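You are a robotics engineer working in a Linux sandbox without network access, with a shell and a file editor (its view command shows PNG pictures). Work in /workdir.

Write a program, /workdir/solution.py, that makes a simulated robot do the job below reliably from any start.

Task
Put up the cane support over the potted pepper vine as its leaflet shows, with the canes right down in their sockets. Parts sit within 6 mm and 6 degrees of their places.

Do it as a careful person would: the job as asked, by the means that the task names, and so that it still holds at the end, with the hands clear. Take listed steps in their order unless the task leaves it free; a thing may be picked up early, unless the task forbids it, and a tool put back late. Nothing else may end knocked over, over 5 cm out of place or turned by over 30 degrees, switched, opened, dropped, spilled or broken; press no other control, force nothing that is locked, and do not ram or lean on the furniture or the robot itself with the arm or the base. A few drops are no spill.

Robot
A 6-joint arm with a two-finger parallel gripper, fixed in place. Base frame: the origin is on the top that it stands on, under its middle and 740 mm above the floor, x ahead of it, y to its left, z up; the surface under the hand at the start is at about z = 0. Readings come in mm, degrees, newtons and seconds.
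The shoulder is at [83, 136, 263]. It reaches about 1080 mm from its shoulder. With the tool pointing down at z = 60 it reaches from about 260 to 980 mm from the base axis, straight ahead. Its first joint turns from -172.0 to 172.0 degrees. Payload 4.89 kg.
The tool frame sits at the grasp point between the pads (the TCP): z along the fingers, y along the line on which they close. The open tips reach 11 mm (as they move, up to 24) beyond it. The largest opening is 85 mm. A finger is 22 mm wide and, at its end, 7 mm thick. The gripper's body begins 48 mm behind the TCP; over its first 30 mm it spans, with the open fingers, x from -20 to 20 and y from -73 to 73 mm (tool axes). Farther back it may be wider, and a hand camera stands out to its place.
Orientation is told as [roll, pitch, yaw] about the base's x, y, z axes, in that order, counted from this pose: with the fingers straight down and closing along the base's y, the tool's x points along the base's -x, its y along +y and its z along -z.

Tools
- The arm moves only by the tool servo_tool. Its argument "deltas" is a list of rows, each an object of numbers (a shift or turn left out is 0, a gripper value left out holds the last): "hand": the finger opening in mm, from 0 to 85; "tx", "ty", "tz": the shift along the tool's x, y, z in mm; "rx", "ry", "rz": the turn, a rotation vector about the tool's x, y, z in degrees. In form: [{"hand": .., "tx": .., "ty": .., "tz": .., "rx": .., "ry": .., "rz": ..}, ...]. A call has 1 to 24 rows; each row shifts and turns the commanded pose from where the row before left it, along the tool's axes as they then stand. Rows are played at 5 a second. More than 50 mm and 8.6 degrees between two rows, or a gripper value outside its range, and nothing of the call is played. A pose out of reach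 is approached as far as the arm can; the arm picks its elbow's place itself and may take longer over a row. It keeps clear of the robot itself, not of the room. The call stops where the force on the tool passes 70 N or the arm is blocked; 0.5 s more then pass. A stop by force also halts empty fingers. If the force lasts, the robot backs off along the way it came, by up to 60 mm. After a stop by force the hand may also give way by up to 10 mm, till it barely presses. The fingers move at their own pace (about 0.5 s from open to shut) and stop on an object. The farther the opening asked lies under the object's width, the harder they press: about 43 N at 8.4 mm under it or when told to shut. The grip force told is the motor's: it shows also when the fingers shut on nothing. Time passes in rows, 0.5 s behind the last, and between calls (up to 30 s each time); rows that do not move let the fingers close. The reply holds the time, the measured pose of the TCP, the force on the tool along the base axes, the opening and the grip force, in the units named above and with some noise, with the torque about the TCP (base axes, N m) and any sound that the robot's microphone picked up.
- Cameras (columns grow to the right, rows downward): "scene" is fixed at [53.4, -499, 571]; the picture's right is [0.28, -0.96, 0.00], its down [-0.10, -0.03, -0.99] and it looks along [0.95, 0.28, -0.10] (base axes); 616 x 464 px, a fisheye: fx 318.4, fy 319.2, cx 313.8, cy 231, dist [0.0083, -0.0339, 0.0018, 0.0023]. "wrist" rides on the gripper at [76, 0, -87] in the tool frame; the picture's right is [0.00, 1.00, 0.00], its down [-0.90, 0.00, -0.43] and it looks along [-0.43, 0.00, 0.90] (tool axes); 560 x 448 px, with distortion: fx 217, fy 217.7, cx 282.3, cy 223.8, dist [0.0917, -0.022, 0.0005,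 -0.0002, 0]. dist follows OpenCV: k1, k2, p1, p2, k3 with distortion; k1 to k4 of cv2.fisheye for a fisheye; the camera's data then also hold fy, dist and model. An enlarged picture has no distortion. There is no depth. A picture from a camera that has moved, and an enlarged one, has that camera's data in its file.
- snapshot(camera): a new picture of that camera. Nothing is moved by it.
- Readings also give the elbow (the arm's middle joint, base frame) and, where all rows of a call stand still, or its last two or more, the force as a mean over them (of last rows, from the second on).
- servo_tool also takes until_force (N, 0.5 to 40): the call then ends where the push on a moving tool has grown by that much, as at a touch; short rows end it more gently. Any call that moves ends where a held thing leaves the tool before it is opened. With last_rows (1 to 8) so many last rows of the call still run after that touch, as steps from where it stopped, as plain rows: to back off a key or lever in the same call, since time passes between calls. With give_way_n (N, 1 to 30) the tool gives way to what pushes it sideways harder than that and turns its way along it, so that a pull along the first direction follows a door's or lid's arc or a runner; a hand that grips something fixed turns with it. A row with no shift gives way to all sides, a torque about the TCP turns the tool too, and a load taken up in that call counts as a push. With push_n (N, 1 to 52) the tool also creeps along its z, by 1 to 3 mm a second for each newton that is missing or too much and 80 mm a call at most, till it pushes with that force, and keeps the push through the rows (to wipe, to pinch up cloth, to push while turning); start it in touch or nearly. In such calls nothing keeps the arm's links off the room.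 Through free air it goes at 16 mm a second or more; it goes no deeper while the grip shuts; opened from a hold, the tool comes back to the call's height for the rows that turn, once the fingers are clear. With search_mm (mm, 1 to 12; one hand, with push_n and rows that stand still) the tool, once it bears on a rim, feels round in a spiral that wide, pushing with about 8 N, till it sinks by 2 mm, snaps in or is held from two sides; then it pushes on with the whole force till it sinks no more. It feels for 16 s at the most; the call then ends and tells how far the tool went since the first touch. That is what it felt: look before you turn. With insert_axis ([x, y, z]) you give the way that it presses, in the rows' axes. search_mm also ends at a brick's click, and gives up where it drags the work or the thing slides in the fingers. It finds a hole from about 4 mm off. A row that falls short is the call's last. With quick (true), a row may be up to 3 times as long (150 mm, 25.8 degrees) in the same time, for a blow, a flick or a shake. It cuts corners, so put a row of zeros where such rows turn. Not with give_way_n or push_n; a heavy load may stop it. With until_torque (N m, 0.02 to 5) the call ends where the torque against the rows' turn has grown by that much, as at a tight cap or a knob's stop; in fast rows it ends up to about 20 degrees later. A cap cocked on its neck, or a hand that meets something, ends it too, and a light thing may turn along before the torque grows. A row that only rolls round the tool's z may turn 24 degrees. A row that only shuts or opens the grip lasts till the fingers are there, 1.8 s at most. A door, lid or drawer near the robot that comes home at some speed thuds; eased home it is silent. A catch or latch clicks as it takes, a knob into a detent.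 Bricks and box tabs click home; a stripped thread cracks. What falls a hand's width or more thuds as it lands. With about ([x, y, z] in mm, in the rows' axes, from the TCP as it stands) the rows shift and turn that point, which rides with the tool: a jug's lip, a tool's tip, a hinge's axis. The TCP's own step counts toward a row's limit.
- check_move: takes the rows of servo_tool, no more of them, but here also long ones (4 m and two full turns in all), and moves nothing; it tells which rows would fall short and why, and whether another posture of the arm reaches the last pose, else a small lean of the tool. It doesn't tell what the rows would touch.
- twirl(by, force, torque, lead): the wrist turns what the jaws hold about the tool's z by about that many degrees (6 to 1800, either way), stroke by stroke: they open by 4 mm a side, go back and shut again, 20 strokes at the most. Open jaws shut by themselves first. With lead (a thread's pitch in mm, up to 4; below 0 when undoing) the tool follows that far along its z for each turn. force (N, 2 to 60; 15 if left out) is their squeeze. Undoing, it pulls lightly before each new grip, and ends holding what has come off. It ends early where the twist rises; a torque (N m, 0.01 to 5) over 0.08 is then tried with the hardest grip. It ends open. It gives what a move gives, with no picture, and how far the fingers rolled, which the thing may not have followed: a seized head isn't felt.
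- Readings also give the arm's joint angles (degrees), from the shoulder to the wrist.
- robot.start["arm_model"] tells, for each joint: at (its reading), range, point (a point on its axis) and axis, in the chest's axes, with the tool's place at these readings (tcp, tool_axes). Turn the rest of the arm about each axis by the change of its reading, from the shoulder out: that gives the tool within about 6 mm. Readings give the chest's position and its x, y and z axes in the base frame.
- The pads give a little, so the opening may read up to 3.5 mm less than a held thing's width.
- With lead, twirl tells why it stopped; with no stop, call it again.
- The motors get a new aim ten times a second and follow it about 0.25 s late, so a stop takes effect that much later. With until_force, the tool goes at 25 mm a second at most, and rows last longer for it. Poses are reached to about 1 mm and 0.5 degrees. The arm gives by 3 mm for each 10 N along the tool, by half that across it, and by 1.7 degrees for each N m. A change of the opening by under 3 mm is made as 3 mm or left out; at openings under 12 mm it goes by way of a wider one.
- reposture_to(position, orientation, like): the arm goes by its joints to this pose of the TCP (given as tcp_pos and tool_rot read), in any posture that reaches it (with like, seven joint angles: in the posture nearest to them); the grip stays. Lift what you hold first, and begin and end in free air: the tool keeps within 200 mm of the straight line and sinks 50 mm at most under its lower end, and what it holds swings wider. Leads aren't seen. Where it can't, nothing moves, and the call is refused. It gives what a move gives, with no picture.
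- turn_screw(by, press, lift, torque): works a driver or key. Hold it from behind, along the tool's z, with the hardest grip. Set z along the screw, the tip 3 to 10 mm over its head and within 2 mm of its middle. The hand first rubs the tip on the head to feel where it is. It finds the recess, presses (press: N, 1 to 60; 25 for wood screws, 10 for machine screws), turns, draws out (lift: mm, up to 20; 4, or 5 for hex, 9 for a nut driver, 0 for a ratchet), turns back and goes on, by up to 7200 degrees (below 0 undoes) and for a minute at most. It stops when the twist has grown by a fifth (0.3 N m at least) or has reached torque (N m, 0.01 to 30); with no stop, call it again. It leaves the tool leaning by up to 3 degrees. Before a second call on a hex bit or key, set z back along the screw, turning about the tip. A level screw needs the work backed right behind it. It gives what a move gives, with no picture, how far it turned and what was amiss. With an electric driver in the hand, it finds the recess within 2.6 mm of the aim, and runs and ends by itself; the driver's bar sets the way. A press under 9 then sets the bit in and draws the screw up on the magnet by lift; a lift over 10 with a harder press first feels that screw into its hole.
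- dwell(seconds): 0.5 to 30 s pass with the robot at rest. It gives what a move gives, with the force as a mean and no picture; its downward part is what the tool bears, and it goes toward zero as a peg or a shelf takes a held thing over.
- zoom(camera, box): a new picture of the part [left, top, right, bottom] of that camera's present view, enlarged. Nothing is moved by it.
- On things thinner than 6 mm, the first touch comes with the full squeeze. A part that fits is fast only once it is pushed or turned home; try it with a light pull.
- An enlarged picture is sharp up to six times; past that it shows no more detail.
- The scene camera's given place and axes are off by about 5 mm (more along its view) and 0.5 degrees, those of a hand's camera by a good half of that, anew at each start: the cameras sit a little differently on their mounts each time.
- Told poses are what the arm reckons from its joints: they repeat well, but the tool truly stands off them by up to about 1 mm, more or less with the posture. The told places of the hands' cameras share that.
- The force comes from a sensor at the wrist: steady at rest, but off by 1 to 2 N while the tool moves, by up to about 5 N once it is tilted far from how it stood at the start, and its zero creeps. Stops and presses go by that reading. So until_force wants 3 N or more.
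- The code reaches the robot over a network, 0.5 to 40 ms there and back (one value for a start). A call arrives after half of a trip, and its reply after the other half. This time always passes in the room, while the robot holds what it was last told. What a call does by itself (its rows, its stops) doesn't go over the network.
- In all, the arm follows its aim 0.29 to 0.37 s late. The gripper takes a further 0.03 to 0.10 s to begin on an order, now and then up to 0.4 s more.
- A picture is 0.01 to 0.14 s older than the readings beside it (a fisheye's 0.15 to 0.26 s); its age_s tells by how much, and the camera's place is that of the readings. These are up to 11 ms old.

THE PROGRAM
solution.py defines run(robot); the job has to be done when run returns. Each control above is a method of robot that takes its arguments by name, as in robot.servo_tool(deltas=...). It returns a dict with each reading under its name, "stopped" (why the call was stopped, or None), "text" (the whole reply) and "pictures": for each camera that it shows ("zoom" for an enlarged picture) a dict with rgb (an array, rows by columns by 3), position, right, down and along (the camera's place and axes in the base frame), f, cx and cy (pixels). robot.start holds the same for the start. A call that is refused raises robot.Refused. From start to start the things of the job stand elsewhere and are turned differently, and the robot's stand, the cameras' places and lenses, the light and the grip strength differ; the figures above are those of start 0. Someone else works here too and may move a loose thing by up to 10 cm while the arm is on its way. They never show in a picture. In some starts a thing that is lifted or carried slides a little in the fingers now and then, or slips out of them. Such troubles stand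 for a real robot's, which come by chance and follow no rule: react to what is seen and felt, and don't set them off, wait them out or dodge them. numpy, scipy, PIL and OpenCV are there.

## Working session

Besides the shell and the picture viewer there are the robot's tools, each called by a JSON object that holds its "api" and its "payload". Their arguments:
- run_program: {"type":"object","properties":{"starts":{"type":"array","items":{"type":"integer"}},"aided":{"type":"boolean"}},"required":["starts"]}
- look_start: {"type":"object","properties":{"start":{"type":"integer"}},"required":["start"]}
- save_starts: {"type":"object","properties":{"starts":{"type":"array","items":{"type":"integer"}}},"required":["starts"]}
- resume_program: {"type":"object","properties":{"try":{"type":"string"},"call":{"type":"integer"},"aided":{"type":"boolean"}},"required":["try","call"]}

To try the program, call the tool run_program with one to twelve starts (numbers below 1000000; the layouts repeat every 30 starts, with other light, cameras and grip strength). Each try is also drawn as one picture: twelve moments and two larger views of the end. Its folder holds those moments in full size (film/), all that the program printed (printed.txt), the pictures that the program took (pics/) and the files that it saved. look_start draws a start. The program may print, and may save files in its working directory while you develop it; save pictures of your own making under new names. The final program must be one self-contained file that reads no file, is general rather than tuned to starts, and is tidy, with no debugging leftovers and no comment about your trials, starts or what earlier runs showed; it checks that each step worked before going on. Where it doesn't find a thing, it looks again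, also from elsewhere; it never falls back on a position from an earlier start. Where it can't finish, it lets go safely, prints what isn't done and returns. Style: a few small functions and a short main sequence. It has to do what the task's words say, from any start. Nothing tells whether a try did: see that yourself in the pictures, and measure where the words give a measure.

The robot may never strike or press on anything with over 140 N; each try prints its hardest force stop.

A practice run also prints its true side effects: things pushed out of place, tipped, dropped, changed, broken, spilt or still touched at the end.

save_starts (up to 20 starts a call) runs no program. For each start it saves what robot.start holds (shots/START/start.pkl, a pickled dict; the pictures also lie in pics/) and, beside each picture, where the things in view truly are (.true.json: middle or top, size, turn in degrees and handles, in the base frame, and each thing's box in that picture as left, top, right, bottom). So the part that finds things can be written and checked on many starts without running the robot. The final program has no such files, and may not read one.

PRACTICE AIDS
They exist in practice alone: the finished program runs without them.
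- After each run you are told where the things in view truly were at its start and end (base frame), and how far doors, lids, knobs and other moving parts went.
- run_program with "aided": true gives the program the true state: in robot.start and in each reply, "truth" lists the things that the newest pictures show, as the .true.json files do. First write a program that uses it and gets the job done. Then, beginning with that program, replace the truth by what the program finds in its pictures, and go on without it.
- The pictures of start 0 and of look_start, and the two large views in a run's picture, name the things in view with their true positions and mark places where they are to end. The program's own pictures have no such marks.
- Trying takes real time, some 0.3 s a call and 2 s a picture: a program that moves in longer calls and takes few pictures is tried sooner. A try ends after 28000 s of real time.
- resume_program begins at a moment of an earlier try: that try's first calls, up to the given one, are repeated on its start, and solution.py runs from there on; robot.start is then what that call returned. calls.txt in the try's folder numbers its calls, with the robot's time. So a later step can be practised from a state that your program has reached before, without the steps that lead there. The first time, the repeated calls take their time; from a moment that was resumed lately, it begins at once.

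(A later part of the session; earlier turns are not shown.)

{"api": "run_program", "payload": {"starts": [174,151], "aided": true}}

```text
start 174: the program ran to its end; ended at 828 s after 611 calls; force stops 0; side effects: none; picture: runs/036_start174/film.png
truly, at the start (base frame, mm): pepper vine pot middle [337.0, -482.0, 84.0], turned -100.0 degrees; bamboo cane middle [289.0, -224.0, 120.0], turned -90.0 degrees; bamboo cane middle [354.0, -224.0, 120.0], turned -90.0 degrees; bamboo cane middle [419.0, -224.0, 120.0], turned -90.0 degrees; large rattan hoop middle [354.0, -690.0, 16.0], turned -117.0 degrees; small rattan hoop middle [387.0, -310.0, 16.0], turned -90.0 degrees; clay cane cap middle [504.0, -423.0, 17.0], turned 16.0 degrees; small hoop rest middle [387.0, -310.0, 6.0], turned -90.0 degrees; cane holder middle [354.0, -223.0, 23.0], turned -90.0 degrees
truly, at the end (base frame, mm): pepper vine pot middle [337.0, -482.0, 84.0], turned -100.0 degrees; bamboo cane middle [313.0, -510.0, 142.0], turned 148.0 degrees; bamboo cane middle [324.0, -447.0, 142.0], turned -150.0 degrees; bamboo cane middle [373.0, -489.0, 142.0], turned -135.0 degrees; large rattan hoop middle [337.0, -482.0, 130.0], turned -53.0 degrees; small rattan hoop middle [337.0, -482.0, 188.0], turned -104.0 degrees; clay cane cap middle [340.0, -480.0, 244.0], turned 0.0 degrees
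  [208] REVIEW 3 err [-0.  0.  3.] tilt 0.7 true 1 z 130.0 match 0.71
  [228] GRIPFIT cap err [ 4. -0. -2.] tilt err 18 match 0.98
  [231] GRIPFIT cap err [ 1.  0. -2.] tilt err -19 match 0.68
  [246] The cane is no longer on the pot.
  [246] The cane is no longer on the pot.
  [246] The cane is no longer on the pot.
  [246] The small hoop is no longer on the pot.
  [246] REVIEW 0 err [0. 1. 0.] tilt 12.0 true 13 z 142.0 match 0.28
  [246] REVIEW 1 err [-1. -1.  0.] tilt 12.0 true 13 z 142.0 match 0.32
  [246] REVIEW 2 err [ 2. -0.  0.] tilt 12.0 true 13 z 142.0 match 0.26
  [246] REVIEW 3 err [-0.  0.  4.] tilt 1.6 true 0 z 130.0 match 0.57
  [246] REVIEW 4 err [0. 0. 1.] tilt 2.7 true 0 z 188.0 match 0.36
  [246] REVIEW 5 err [-1. -0.  2.] tilt 3.6 true 0 z 244.0 match 0.82
  [306] Trouble: no cane is to be seen
  [379] Trouble: no cane is to be seen
  [452] Trouble: no cane is to be seen
  [525] Trouble: no cane is to be seen
  [598] Trouble: no cane is to be seen
SCORE 6 ['large  r0 z130 t0', 'small  r0 z188 t0']

start 151: the program ran to its end; ended at 714 s after 505 calls; force stops 1, the hardest at 70 N; side effects: none; picture: runs/036_start151/film.png
truly, at the start (base frame, mm): pepper vine pot middle [329.0, -287.0, 84.0], turned -179.0 degrees; bamboo cane middle [609.0, -123.0, 120.0], turned 178.0 degrees; bamboo cane middle [607.0, -188.0, 120.0], turned 178.0 degrees; bamboo cane middle [604.0, -253.0, 120.0], turned 178.0 degrees; large rattan hoop middle [148.0, -274.0, 16.0], turned -151.0 degrees; small rattan hoop middle [354.0, -478.0, 16.0], turned 151.0 degrees; clay cane cap middle [378.0, -74.0, 17.0], turned -138.0 degrees; cane holder middle [607.0, -188.0, 23.0], turned 178.0 degrees
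truly, at the end (base frame, mm): pepper vine pot middle [329.0, -287.0, 84.0], turned -179.0 degrees; bamboo cane middle [330.0, -323.0, 142.0], turned 9.0 degrees; bamboo cane middle [297.0, -269.0, 142.0], turned 117.0 degrees; bamboo cane middle [360.0, -267.0, 142.0], turned 137.0 degrees; large rattan hoop middle [329.0, -287.0, 130.0], turned -75.0 degrees; small rattan hoop middle [329.0, -286.0, 188.0], turned 145.0 degrees; clay cane cap middle [328.0, -286.0, 244.0], turned 178.0 degrees
  [129] Trouble: the cane didn't come to rest in its place (58 mm)
  [233] EVENT clay cane cap [378. -74.  17.] -> [ 391. -123.   17.] yaw -138.0 -140.0 tilt 0
  [234] EVENT clay cane cap [ 391. -123.   17.] -> [ 402. -162.   17.] yaw -140.0 -144.0 tilt 0
  [235] STOP stopped in row 1: the force on the tool passed its limit at 70 N (the readings are from after the stop); the commanded pose is now the measured one [376.4, -73.5, 24.4] 0.0
  [238] Trouble: the fingers missed the cap
  [286] The cane is no longer on the pot.
  [286] The cane is no longer on the pot.
  [286] The cane is no longer on the pot.
  [286] The small hoop is no longer on the pot.
  [286] REVIEW 0 err [1. 1. 0.] tilt 12.0 true 13 z 142.0 match 0.34
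  [286] REVIEW 1 err [-2.  1.  0.] tilt 12.0 true 13 z 142.0 match 0.29
  [286] REVIEW 2 err [-1. -2.  0.] tilt 12.0 true 13 z 142.0 match 0.28
  [286] REVIEW 3 err [-0.  1.  3.] tilt 4.1 true 1 z 130.0 match 0.58
  [286] REVIEW 4 err [-0. -0.  0.] tilt 5.4 true 3 z 188.0 match 0.39
  [346] Trouble: no cane is to be seen
  [419] Trouble: no cane is to be seen
  [492] Trouble: no cane is to be seen
SCORE 6 ['large  r0 z130 t1', 'small  r1 z188 t3']
```

```bash
cd /workdir && ls && wc -l src/*.py dev_tail.py && cat src/a_core.py src/b_arm.py
```

```text
ch_t.py
core_t.py
dev_survey.py
dev_tail.py
devlib.py
fitlib.py
gv.py
lean.py
lg.py
lib0.py
meas1.py
meas2.py
mk.sh
mk_rel.sh
mont.py
ortho_t.py
pics
runs
sh.py
shots
solution.py
src
src_v1
start0
sv.py
t1.py
t2.py
t3.py
t4.py
t5.py
t6.py
t7.py
t8.py
tr.py
  109 src/a_core.py
  132 src/b_arm.py
  127 src/c_model.py
  178 src/d_see.py
  359 src/e_job.py
   90 dev_tail.py
  995 total
"""Puts up the cane support over the pepper vine: three canes, large hoop, small hoop, cap.

Lengths are in mm, angles in degrees, poses are 4 x 4 matrices in the base frame.
"""
from dataclasses import dataclass
from itertools import product

import cv2
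import numpy as np
from scipy.ndimage import gaussian_filter1d, median_filter
from scipy.spatial.distance import cdist
from scipy.spatial.transform import Rotation

X, Y, Z = np.eye(3)
inv = np.linalg.inv


class Trouble(Exception):
    """A step didn't go as it should."""


# ---------------------------------------------------------------- geometry

def unit(v):
    return v / (np.linalg.norm(v, axis=-1, keepdims=True) + 1e-12)


def heading(angle):
    angle = np.radians(angle)
    return np.stack([np.cos(angle), np.sin(angle), 0 * angle], -1)


def bearing(v):
    return np.degrees(np.arctan2(v[1], v[0]))


def angle_between(a, b):
    return np.degrees(np.arccos(np.clip(unit(a) @ unit(b), -1, 1)))


def shift(v):
    pose = np.eye(4)
    pose[:3, 3] = v
    return pose


def turn(rotvec):
    pose = np.eye(4)
    pose[:3, :3] = Rotation.from_rotvec(rotvec, degrees=True).as_matrix()
    return pose


def rotvec(pose):
    return Rotation.from_matrix(pose[:3, :3]).as_rotvec(degrees=True)


def apply(pose, points):
    return np.asarray(points, float) @ pose[:3, :3].T + pose[:3, 3]


def apart(a, b):
    return np.linalg.norm(a[:3, 3] - b[:3, 3])


DOWN = turn(180 * Y)  # the tool's axes with the fingers straight down
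MIN_BEND = 20  # of the elbow


def upright(position, yaw):
    return shift(position) @ turn(yaw * Z) @ DOWN


def beads(start, end, radius):
    """Balls (x, y, z, radius) that fill a rounded bar."""
    count = int(np.linalg.norm(np.subtract(end, start)) / radius) + 2
    return np.c_[np.linspace(start, end, count), np.full(count, radius)]


def distance(solid, points):
    """From a box (pose, 3 half sizes) or a cylinder (pose, radius and half height)."""
    pose, size = solid
    local = np.abs((points - pose[:3, 3]) @ pose[:3, :3])
    if len(size) == 2:
        local = np.c_[np.hypot(local[:, 0], local[:, 1]), local[:, 2]]
    local -= size
    return np.linalg.norm(np.maximum(local, 0), axis=1) + np.minimum(local.max(1), 0)


def between(a, b, step, angle):
    """Poses along the straight way from a to b, at most that step and that angle apart."""
    spin = rotvec(inv(a) @ b)
    count = int(max(apart(a, b) / step, np.linalg.norm(spin) / angle)) + 2
    return [shift(t * (b - a)[:3, 3]) @ a @ turn(t * spin) for t in np.linspace(0, 1, count)]


def aligned(pose, to):
    """The pose brought to the other's place and z axis, with as little turning as need be."""
    axis = unit(np.cross(pose[:3, 2], to[:3, 2]))
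    turned = turn(axis * angle_between(pose[:3, 2], to[:3, 2])) @ pose
    turned[:3, 3] = to[:3, 3]
    return turned


def tilts(about_x, about_y):
    return [turn([x, y, 0]) for x, y in product(about_x, about_y)]


def spins(span, step):
    return [turn(angle * Z) for angle in np.arange(0, span, step)]


# ---------------------------------------------------------------- the arm

def rows_along(poses):
    steps = [inv(a) @ b for a, b in zip(poses, poses[1:])]
    return [dict(zip(("tx", "ty", "tz", "rx", "ry", "rz"), np.r_[s[:3, 3], rotvec(s)].tolist()))
            for s in steps]


class Arm:
    """Moves the tool and knows where the arm's links are."""

    def __init__(self, robot):
        self.robot = robot
        self.read(robot.start)
        self.aim = self.pose
        model = robot.start["arm_model"]
        point = np.array(model["point"]) + robot.start["chest position"]
        self.hub = point[0]
        self.sideways = (point - self.hub) @ model["axis"][1]
        self.upper = np.linalg.norm(np.cross(point[3] - point[1], model["axis"][1]))
        self.fore = np.linalg.norm(point[4] - point[3])
        self.wrist = (point[5] - point[6]) @ model["axis"][5]
        self.hand = (np.array(model["tcp"]) - model["point"][5]) @ model["axis"][6]
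        self.limits = np.delete(model["range"], 2, axis=0) + [4, -4]

    def read(self, reply):
        self.width = reply["width"]
        spin = Rotation.from_euler("xyz", reply["tool_rot"], degrees=True)
        self.pose = shift(reply["tcp_pos"]) @ turn(spin.as_rotvec(degrees=True)) @ DOWN
        stopped = reply["stopped"] or reply.get("out of reach, approached as far as the arm can")
        if stopped:
            self.aim = self.pose
        return stopped

    def joints(self, pose):
        """The joint angles for a tool pose; out of reach, the arm is stretched toward it."""
        last = pose[:3, 3] - self.hand * pose[:3, 2] - self.hub
        span = max(np.hypot(*last[:2]), self.sideways[6])
        q1 = bearing(last) - np.degrees(np.arcsin(self.sideways[6] / span))
        ahead, side = heading(q1), heading(q1 + 90)
        link = unit(np.cross(pose[:3, 2], side))
        out, up = (last - self.wrist * link) @ np.c_[ahead, Z]
        a, b, c = self.upper, self.fore, np.hypot(out, up)
        q3, at_shoulder = np.degrees(np.arccos(np.clip(
            [(c * c - a * a - b * b) / (2 * a * b), (a * a + c * c - b * b) / (2 * a * c)], -1, 1)))
        q2 = np.degrees(np.arctan2(out, up)) - at_shoulder
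        q4 = q2 + q3 + np.degrees(np.arctan2(link[2], link @ ahead))
        q6 = np.degrees(np.arctan2(link @ pose[:3, 1], -link @ pose[:3, 0]))
        return np.array([q1, q2, q3, q4, angle_between(pose[:3, 2], side), q6])

    def posture(self, q):
        """The tool pose at these joint angles, and the line that the links follow."""
        ahead, side = heading(q[0]), heading(q[0] + 90)
        upper, fore, link = (heading(a) @ [Z, ahead, side]
                             for a in (q[1], q[1] + q[2], q[1] + q[2] + 90 - q[3]))
        shoulder = self.hub + self.sideways[1] * side
        elbow = self.hub + self.sideways[3] * side + self.upper * upper
        first = elbow + self.fore * fore
        middle = first + (self.sideways[5] - self.sideways[4]) * side
        last = middle + self.wrist * link
        z = heading(q[4]) @ [side, np.cross(side, link), link]
        x = heading(q[5]) @ [-link, np.cross(link, z), z]
        pose = shift(last + self.hand * z)
        pose[:3, :3] = np.c_[x, np.cross(z, x), z]
        return pose, [self.hub - 90 * Z, self.hub, shoulder, shoulder + self.upper * upper,
                      elbow, first, middle, last]

    def reaches(self, pose):
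        q = self.joints(pose)
        return q[2] > MIN_BEND and np.all((self.limits[:, 0] < q) & (q < self.limits[:, 1]))

    def raised(self, pose, height):
        """The pose taken straight up toward that height, as far as the arm reaches."""
        while pose[2, 3] < height - 1:
            higher = shift(min(10, height - pose[2, 3]) * Z) @ pose
            if self.joints(higher)[2] < MIN_BEND:
                break
            pose = higher
        return pose

    def facing(self, position, twist=0):
        """Fingers down at this place, with the last joint at that angle."""
        return upright(position, self.joints(upright(position, 0))[0] - twist)

    def play(self, corners, step=45, **guard):
        """Goes through the poses in straight lines. Returns why it stopped, if it did."""
        poses = [self.aim]
        for corner in corners:
            poses += between(poses[-1], corner, step, 8)[1:]
        self.aim, rows = poses[-1], rows_along(poses)
        for first in range(0, len(rows), 24):
            stopped = self.read(self.robot.servo_tool(deltas=rows[first:first + 24], **guard))
            if stopped:
                return stopped

    def allows(self, corners):
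        """Whether the robot itself would follow these poses."""
        picks = np.unique(np.linspace(0, len(corners) - 1, 24).round().astype(int))
        rows = rows_along([self.aim] + [corners[k] for k in picks])
        return "would fall short" not in self.robot.check_move(deltas=rows)

    def move(self, *corners, step=45):
        stopped = self.play(corners, step)
        if stopped:
            raise Trouble(f"a move was stopped ({stopped})")

    def route(self, goal, height):
        """Up to that height, across by the joints, and down to the goal."""
        ends = self.raised(self.aim, height), self.raised(goal, height)
        start, end = map(self.joints, ends)
        way = np.linalg.norm(ends[1][:3, 3] - ends[0][:3, 3])
        count = int(max(way / 38, np.abs(end - start)[[0, 5]].sum() / 7)) + 2
        across = [self.posture(q)[0] for q in np.linspace(start, end, count)[1:-1]]
        return [ends[0], *across, ends[1], goal]

    def gaps(self, pose, balls, solids):
        """How far the hand (as balls) and the links stay from each solid, and from each other."""
        line = self.posture(self.joints(pose))[1]
        links = [beads(a, b, 60) for a, b in zip(line, line[1:])]
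        hand, inner = np.c_[apply(pose, balls[:, :3]), balls[:, 3]], np.concatenate(links[:-2])
        body = np.concatenate([hand, *links])
        return [(distance(solid, body[:, :3]) - body[:, 3]).min() for solid in solids] + [
            (cdist(hand[:, :3], inner[:, :3]) - hand[:, 3:] - inner[:, 3]).min()]

    def grip(self, opening):
        self.read(self.robot.servo_tool(deltas=[{"hand": float(opening)}]))

    def settle(self):
        self.read(self.robot.dwell(seconds=0.5))
        self.aim = self.pose
```

```bash
cd /workdir && cat src/c_model.py src/d_see.py
```

```text
# ---------------------------------------------------------------- shapes of the things

# What sets a thing off from its ground: a layer of the picture, and the least step in it.
CLAY, RATTAN, WOOD, BAMBOO, SLEEVE, PAPER = (0, .15), (0, .08), (1, .12), (4, .1), (2, .15), (3, .1)


def edge(points, face, other_face, looks, radius=0):
    """Outline rows: points on an edge and the normals of its two faces, or a tube's axis."""
    points, a, b, rest = np.broadcast_arrays(points, face, other_face, [radius, *looks])
    return np.r_[np.stack([points, a, b, rest], 1), np.stack([points, b, a, rest], 1)]


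def ring(radius, z, looks, end=1, wall=(1, 0), tube=0, count=24):
    """A round edge between an end face (up or down) and a wall (normal: outward, upward)."""
    out = heading(np.arange(count) * 360 / count)
    return edge(radius * out + z * Z, end * Z, wall[0] * out + wall[1] * Z, looks, tube)


def block(size, looks, count=6):
    """The edges of a box with these half sizes."""
    rows = []
    for k, i, j in product(range(3), (-1, 1), (-1, 1)):
        along, a, b = np.roll(np.eye(3), k, axis=0) * [[1], [i], [j]]
        ticks = np.linspace(-0.8, 0.8, int(count * size @ along / max(size)) + 2)
        rows.append(edge((a + b + np.outer(ticks, along)) * size, a, b, looks))
    return np.concatenate(rows)


def placed(pose, outline):
    moved = outline.copy()
    moved[:, :3] = outline[:, :3] @ pose[:3, :3].T
    moved[:, 0] += pose[:3, 3]
    return moved


@dataclass(eq=False)
class Kind:
    name: str
    outline: np.ndarray
    solids: list = ()


@dataclass(eq=False)
class Part(Kind):
    balls: np.ndarray = None  # its shape while it is carried
    grips: list = None        # tool poses in its own frame
    openings: tuple = None    # of the fingers: to take it, on it, and to let it go
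    pivot: float = 0          # how far beyond the TCP the pads pinch it
    sway: list = None         # how it may turn about that point
    hover: float = 0          # from how far above its seat it is lowered by touch
    press: tuple = None       # how far past its seat it is aimed, and the force that ends it


@dataclass(eq=False)
class Thing:
    kind: Kind
    pose: np.ndarray


def hoop_kind(name, radius, hover):
    """Pinched by its wall, with the hand leaning outward to stay off the canes."""
    grips = [spin @ shift(radius * X) @ turn(lean * Y) @ upright(18 * Z, side)
             for spin in spins(360, 7.5) for lean in (23, 36) for side in (-90, 90)]
    return Part(name, ring(radius, 0, RATTAN, tube=3.5, count=36), [(np.eye(4), (radius + 3.5, 3.5))],
                balls=np.c_[radius * heading(np.arange(0, 360, 15)), np.full(24, 3.5)],
                grips=grips, openings=(19, 8.5, 17), pivot=18,
                sway=tilts(np.arange(-25, 26, 2.5), range(-12, 13, 4)), hover=hover, press=(0, 4))


def rest_kind(name, spread, length):
    bars = [shift([x, 0, 6]) for x in (-spread, spread)]
    line = edge(np.linspace([0, -length, 3], [0, length, 3], 8), X, Z, WOOD, 4.8)
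    return Kind(name, np.concatenate([placed(bar, line) for bar in bars]),
                [(bar, (5, length + 4, 6)) for bar in bars])


SOCKETS = [turn(120 * k * Z) @ shift([50.5, 0, 85.2]) @ turn(-12 * Y) for k in range(3)]
SOCKET_DEPTH = 56.5
MOUTH = np.r_[ring(10.4, 0, SLEEVE, wall=(0.2, -1), count=16)[:16],
              ring(7.2, 0, SLEEVE, wall=(-0.2, -1), count=16)[:16]]
RIM = ring(92, 80, CLAY, count=48)[:48]
SLANT = shift(-96 * Y) @ turn(-27 * X) @ shift(148 * Z)

POT_RIM = Kind("pot", RIM[::2])
POT = Kind("pot", np.concatenate([RIM] + [placed(s, MOUTH) for s in SOCKETS]),
           [(shift(42 * Z), (93, 42)), (shift(125 * Z), (20, 42))])
CANE = Part("cane", edge(np.linspace(-105 * Z, 45 * Z, 10), X, Y, WOOD, 4.5), [(np.eye(4), (4.5, 115))],
            balls=beads(-110 * Z, 110 * Z, 4.5),
            grips=[spin @ upright(105 * Z, 0) for spin in spins(360, 15)], openings=(36, 9, 17),
            pivot=5, sway=tilts([0], np.arange(-20, 20, 0.125)), hover=SOCKET_DEPTH + 125, press=(8, 8))
CANE_TOP = Kind("cane", edge(np.linspace(-45 * Z, 105 * Z, 12), X, Y, BAMBOO, 4.5))
LARGE = hoop_kind("large hoop", 47.5, 150)
SMALL = hoop_kind("small hoop", 34.5, 90)
CAP = Part("cap", np.r_[ring(22, 16.5, CLAY, wall=(1, 0.4)), ring(29.5, -16.5, CLAY, -1),
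                        ring(29.5, -8.5, CLAY, wall=(1, -1), count=12)], [(np.eye(4), (30, 16.5))],
           balls=np.c_[15 * heading(np.arange(0, 360, 45)), np.full(8, 15)],
           grips=[spin @ shift(-12.7 * Z) @ turn(lean * Y) @ upright([-0.3 * lean, 0, 18.3], 0)
                  for spin in spins(360, 15) for lean in (0, -20, 20)],
           openings=(85, 58, 79), pivot=14, sway=tilts([0], range(-20, 21, 4)), hover=50, press=(8, 5))
HOLDER = Kind("holder", block(np.array([30, 95, 22.5]), RATTAN), [(np.eye(4), (33, 98, 24))])
LEAFLET = Kind("leaflet", placed(SLANT, block(np.array([210, 1, 148]), PAPER)),
               [(SLANT @ shift(30 * Y), (225, 42, 165)),
                (shift(200 * Y), (2000, 110, 2000))])  # the wall behind it
RESTS = {LARGE: rest_kind("large rest", 22, 54), SMALL: rest_kind("small rest", 16, 41)}
FIXTURES = [(shift(-500 * Z), (5000, 500)),            # the table
            (shift([22, -48, 50]), (138, 172, 52)),    # the robot's plinth
            (shift([-75, -168, 0]), (28, 2000))]       # and its mast

# The leaflet's steps: each part, and where its middle belongs in the pot's frame.
STEPS = [(CANE, socket @ shift((115 - SOCKET_DEPTH) * Z)) for socket in SOCKETS] + [
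    (LARGE, shift(130.5 * Z)), (SMALL, shift(189.5 * Z)), (CAP, shift(243.5 * Z))]


def hand_shape(opening):
    """The gripper and its camera as balls in the tool frame."""
    h = opening / 2
    tip = np.sqrt(57.2 ** 2 - (h - 5) ** 2) - 33
    knuckle, bend, hinge = [h + 9.5, tip - 45], [h + 29.5, tip - 50], [58 + h / 3, -65 - h / 2]
    finger = np.concatenate(
        [beads([x, h + 3.5, tip - 34], [x, h + 3.5, tip - 3.5], 3.5) for x in (-7.5, 0, 7.5)]
        + [beads([x, *knuckle], [x, 13, -79], 6) for x in (-13, 0, 13)]
        + [beads([0, *a], [0, *b], 7.5) for a, b in (([h + 7, tip - 13], knuckle), (knuckle, bend),
                                                     (bend, hinge), (hinge, [32, -85]))])
    return np.r_[finger, finger * [1, -1, 1, 1], beads([0, -15, -71], [0, 15, -71], 20),
                 beads([-42, 0, -103], [85, 0, -101], 21), beads(-125 * Z, -200 * Z, 42)]


# ---------------------------------------------------------------- seeing

class Camera:
    """The wrist camera: where it sits on the tool, and how it renders the table's colour."""

    def __init__(self, arm):
        self.arm = arm
        told = arm.robot.start["pictures"]["wrist"]
        axes = Rotation.from_matrix(np.c_[told["right"], told["down"], told["along"]])
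        self.mount = inv(arm.pose) @ shift(told["position"]) @ turn(axes.as_rotvec(degrees=True))
        self.lens, self.white = told, None

    def look(self, at=None, span=100):
        """A whole picture, or an enlarged one of so many mm around a point."""
        robot, lens = self.arm.robot, self.lens
        self.arm.settle()
        if at is None:
            return View(self, robot.snapshot(camera="wrist")["pictures"]["wrist"])
        point = apply(inv(self.arm.pose @ self.mount), at)
        size = np.array(lens["rgb"].shape[1::-1])
        half = size / 2 * np.clip(span * lens["f"] / point[2] / size[1], 1 / 6, 1)
        middle = np.clip(lens["f"] * point[:2] / point[2] + [lens["cx"], lens["cy"]],
                         half, size - half)
        box = np.r_[np.ceil(middle - half), middle + half].astype(int).tolist()
        return View(self, robot.zoom(camera="wrist", box=box)["pictures"]["zoom"])


class View:
    """One picture, undistorted and split into colours, with the gripper blanked out."""

    def __init__(self, camera, picture):
        self.camera, self.tool, self.f = camera, camera.arm.pose, picture["f"]
        self.matrix = np.array([[self.f, 0, picture["cx"]],
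                                [0, picture.get("fy", self.f), picture["cy"]], [0, 0, 1]])
        rgb = cv2.GaussianBlur(picture["rgb"].astype(np.float32), (0, 0), 0.6)
        if "dist" in picture:
            maps = cv2.initUndistortRectifyMap(self.matrix, picture["dist"], None, self.matrix,
                                               rgb.shape[1::-1], cv2.CV_32FC1)
            rgb = cv2.remap(rgb, *maps, cv2.INTER_LINEAR, borderValue=(np.nan,) * 3)
        self.rgb, self.hidden = rgb, np.zeros(rgb.shape[:2], np.uint8)
        corners = np.array(list(product((-1.1, 1.1), repeat=3)))
        for ball in hand_shape(camera.arm.width):
            cube = apply(inv(camera.mount), ball[:3] + ball[3] * corners)
            if cube[:, 2].min() > 10:
                cv2.fillConvexPoly(self.hidden, cv2.convexHull(self.pixels(cube).astype(np.int32)), 1)
        if camera.white is None:
            camera.white = np.nanmedian(rgb[self.hidden == 0], axis=0)
        self.balance()

    def balance(self):
        r, g, b = (self.rgb / self.camera.white).transpose(2, 0, 1)
        yellow = (g - b - 2 * np.maximum(np.abs(r - 1.11 * g) - 0.05 * g, 0)) / (g + 0.2)
        layers = np.where(self.hidden, np.nan, np.maximum([r - g, r - b, r, b - r, yellow], 0))
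        layers[:, [0, -1]] = np.nan
        self.layers = np.concatenate(layers).astype(np.float32)

    def pixels(self, points):
        uvw = points @ self.matrix.T.astype(points.dtype)
        return uvw[..., :2] / np.maximum(uvw[..., 2:], 1)

    def sample(self, layer, points):
        height, width = self.hidden.shape
        uv = np.clip(self.pixels(points), (-1, 0), (width, height - 1)).astype(np.float32)
        uv[..., 1] += layer * height
        return cv2.remap(self.layers, uv, None, cv2.INTER_LINEAR, borderValue=np.nan)

    def first_edge(self, points, reach=10):
        """At which of a row of points (in the tool frame) the colour first changes for good."""
        uv = self.pixels(apply(inv(self.camera.mount), points)).astype(np.float32)
        colour = cv2.remap(self.rgb / self.camera.white, uv[None], None, cv2.INTER_LINEAR,
                           borderMode=cv2.BORDER_REPLICATE)[0]
        colour = median_filter(np.nan_to_num(colour), (reach - 1, 1), mode="nearest")
        jump = np.linalg.norm(colour[reach:] - colour[:-reach], axis=1)
        jumps = np.flatnonzero(jump > 0.27 * np.linalg.norm(colour[:-reach], axis=1))
        if not len(jumps):
            raise Trouble("the cane's tip isn't to be seen")
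        change = (np.diff(colour[jumps[0]:][:reach + 6], axis=0) ** 2).sum(1)
        return jumps[0] + round(np.average(np.arange(len(change)) + 0.5, weights=change))

    def silhouette(self, outline, poses):
        """For each pose: the outline's points and outward directions in the camera's frame,
        and which of them lie on the silhouette."""
        local = (inv(self.tool @ self.camera.mount) @ poses).astype(np.float32)
        outline = outline.astype(np.float32)
        points, a, b = (outline[:, k] @ local[:, :3, :3].transpose(0, 2, 1) for k in range(3))
        points += local[:, None, :3, 3]
        toward_a, toward_b = (np.einsum("...k,...k", points, n) for n in (a, b))
        out, radius = unit(a * toward_b[..., None] - b * toward_a[..., None]), outline[:, 3, 0]
        return points + radius[:, None] * out, out, (radius > 0) | (toward_a < 0) & (toward_b > 0)


def match(views, kind, poses, gap=3.0):
    """How much of the outline shows at each of the poses, from -1 to 1."""
    total = seen = due = 0
    _, layer, least = kind.outline[:, 3].T
    for view in views:
        points, out, shown = view.silhouette(kind.outline, np.reshape(poses, (-1, 4, 4)))
        step = view.sample(layer, points - gap * out) - view.sample(layer, points + gap * out)
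        due += shown.sum(1)
        shown &= np.isfinite(step)
        seen += shown.sum(1)
        total += np.where(shown, np.clip(step / least, -1, 1), 0).sum(1)
    return total / np.maximum(seen, 0.6 * due + 1)


def grid(around, reach, step, turns=(np.eye(4),)):
    """Poses spread over a level disc around a point, in each of the turns."""
    ticks = np.arange(-(reach // step), reach // step + 1) * step
    places = np.array([(x, y, 0) for x, y in product(ticks, ticks) if np.hypot(x, y) <= reach])
    poses = np.repeat(np.array(turns, np.float32), len(places), axis=0)
    poses[:, :3, 3] += np.tile(places + around, (len(turns), 1))
    return poses


def search(views, kind, poses, gap=3.0, count=1, spacing=25):
    """The best matching few of the poses."""
    poses = np.asarray(poses)
    scores = np.concatenate([match(views, kind, poses[k:k + 2000], gap)
                             for k in range(0, len(poses), 2000)])
    best = []
    for _ in range(count):
        best.append(poses[scores.argmax()].astype(float))
        scores[np.linalg.norm(poses[:, :3, 3] - best[-1][:3, 3], axis=1) < spacing] = -1
    return best


def misses(view, kind, pose, window):
    """How far outward the picture's edges lie from the outline, and what would move them."""
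    points, out, shown = (a[0] for a in view.silhouette(kind.outline, pose[None]))
    points, out = points[shown].astype(float), out[shown].astype(float)
    _, layer, least = kind.outline[shown, 3].T
    pixel = np.linalg.norm(points, axis=1) / view.f
    ticks = np.linspace(-1, 1, 41)
    offsets = ticks * np.maximum(window, 2.5 * pixel)[:, None]
    if not len(points):
        return np.empty((0, 14))
    profile = view.sample(layer[:, None], points[:, None] + offsets[..., None] * out[:, None])
    fall = np.nan_to_num(-gaussian_filter1d(profile, 2, order=1, mode="nearest"))
    peak = 1 + (fall * (1 - 0.5 * ticks ** 2))[:, 1:-1].argmax(1)
    near = np.where(np.abs(np.arange(41) - peak[:, None]) <= 6, np.maximum(fall, 0), 0)
    miss = (near ** 2 * offsets).sum(1) / ((near ** 2).sum(1) + 1e-12)
    good = (near.sum(1) > 0.6 * least) & np.isfinite(profile[:, 8:-8]).all(1)
    back = inv(pose) @ view.tool @ view.camera.mount
    own_points, own_out = apply(back, points), out @ back[:3, :3].T
    return np.c_[own_out, np.radians(np.cross(own_points, own_out)),
                 -out, -np.radians(np.cross(points, out)), miss, 0.3 + 0.6 * pixel][good]


def refine(views, kind, pose, slack, windows=(6, 4, 3, 2, 2), mount_slack=(0,) * 6):
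    """Fits the pose, and if asked the camera's mount, to the edges in the pictures.

    slack: how far the pose may well be off along and about its own axes.
    """
    slack, total, camera = np.r_[slack, mount_slack], np.zeros(12), views[0].camera
    for window in windows:
        rows = np.concatenate([misses(view, kind, pose, window) for view in views])
        effect, miss, noise = rows[:, :12] * slack, rows[:, 12], rows[:, 13]
        step = np.zeros(12)
        for spread in (1, 0.5, 0.25, 0.12):
            left = (miss - effect @ step) / np.maximum(noise, spread * window)
            weight = effect.T / noise ** 2 / (1 + left ** 2)
            step = np.linalg.solve(weight @ effect + np.eye(12), weight @ miss - total)
        total += step
        step *= slack
        pose = pose @ shift(step[:3]) @ turn(step[3:6])
        camera.mount = camera.mount @ shift(step[6:9]) @ turn(step[9:])
    return pose


def locate(views, kind, poses, step, slack, tries=3):
    """The pose that fits best, out of the likeliest few on a grid of that step, and its match."""
    windows = np.geomspace(1.5 * step, 2, 5)
    found = [refine(views, kind, pose, slack, windows)
             for pose in search(views, kind, poses, max(3, 0.8 * step), tries, 2.5 * step)]
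    scores = match(views, kind, found)
    return found[scores.argmax()], scores.max()
```

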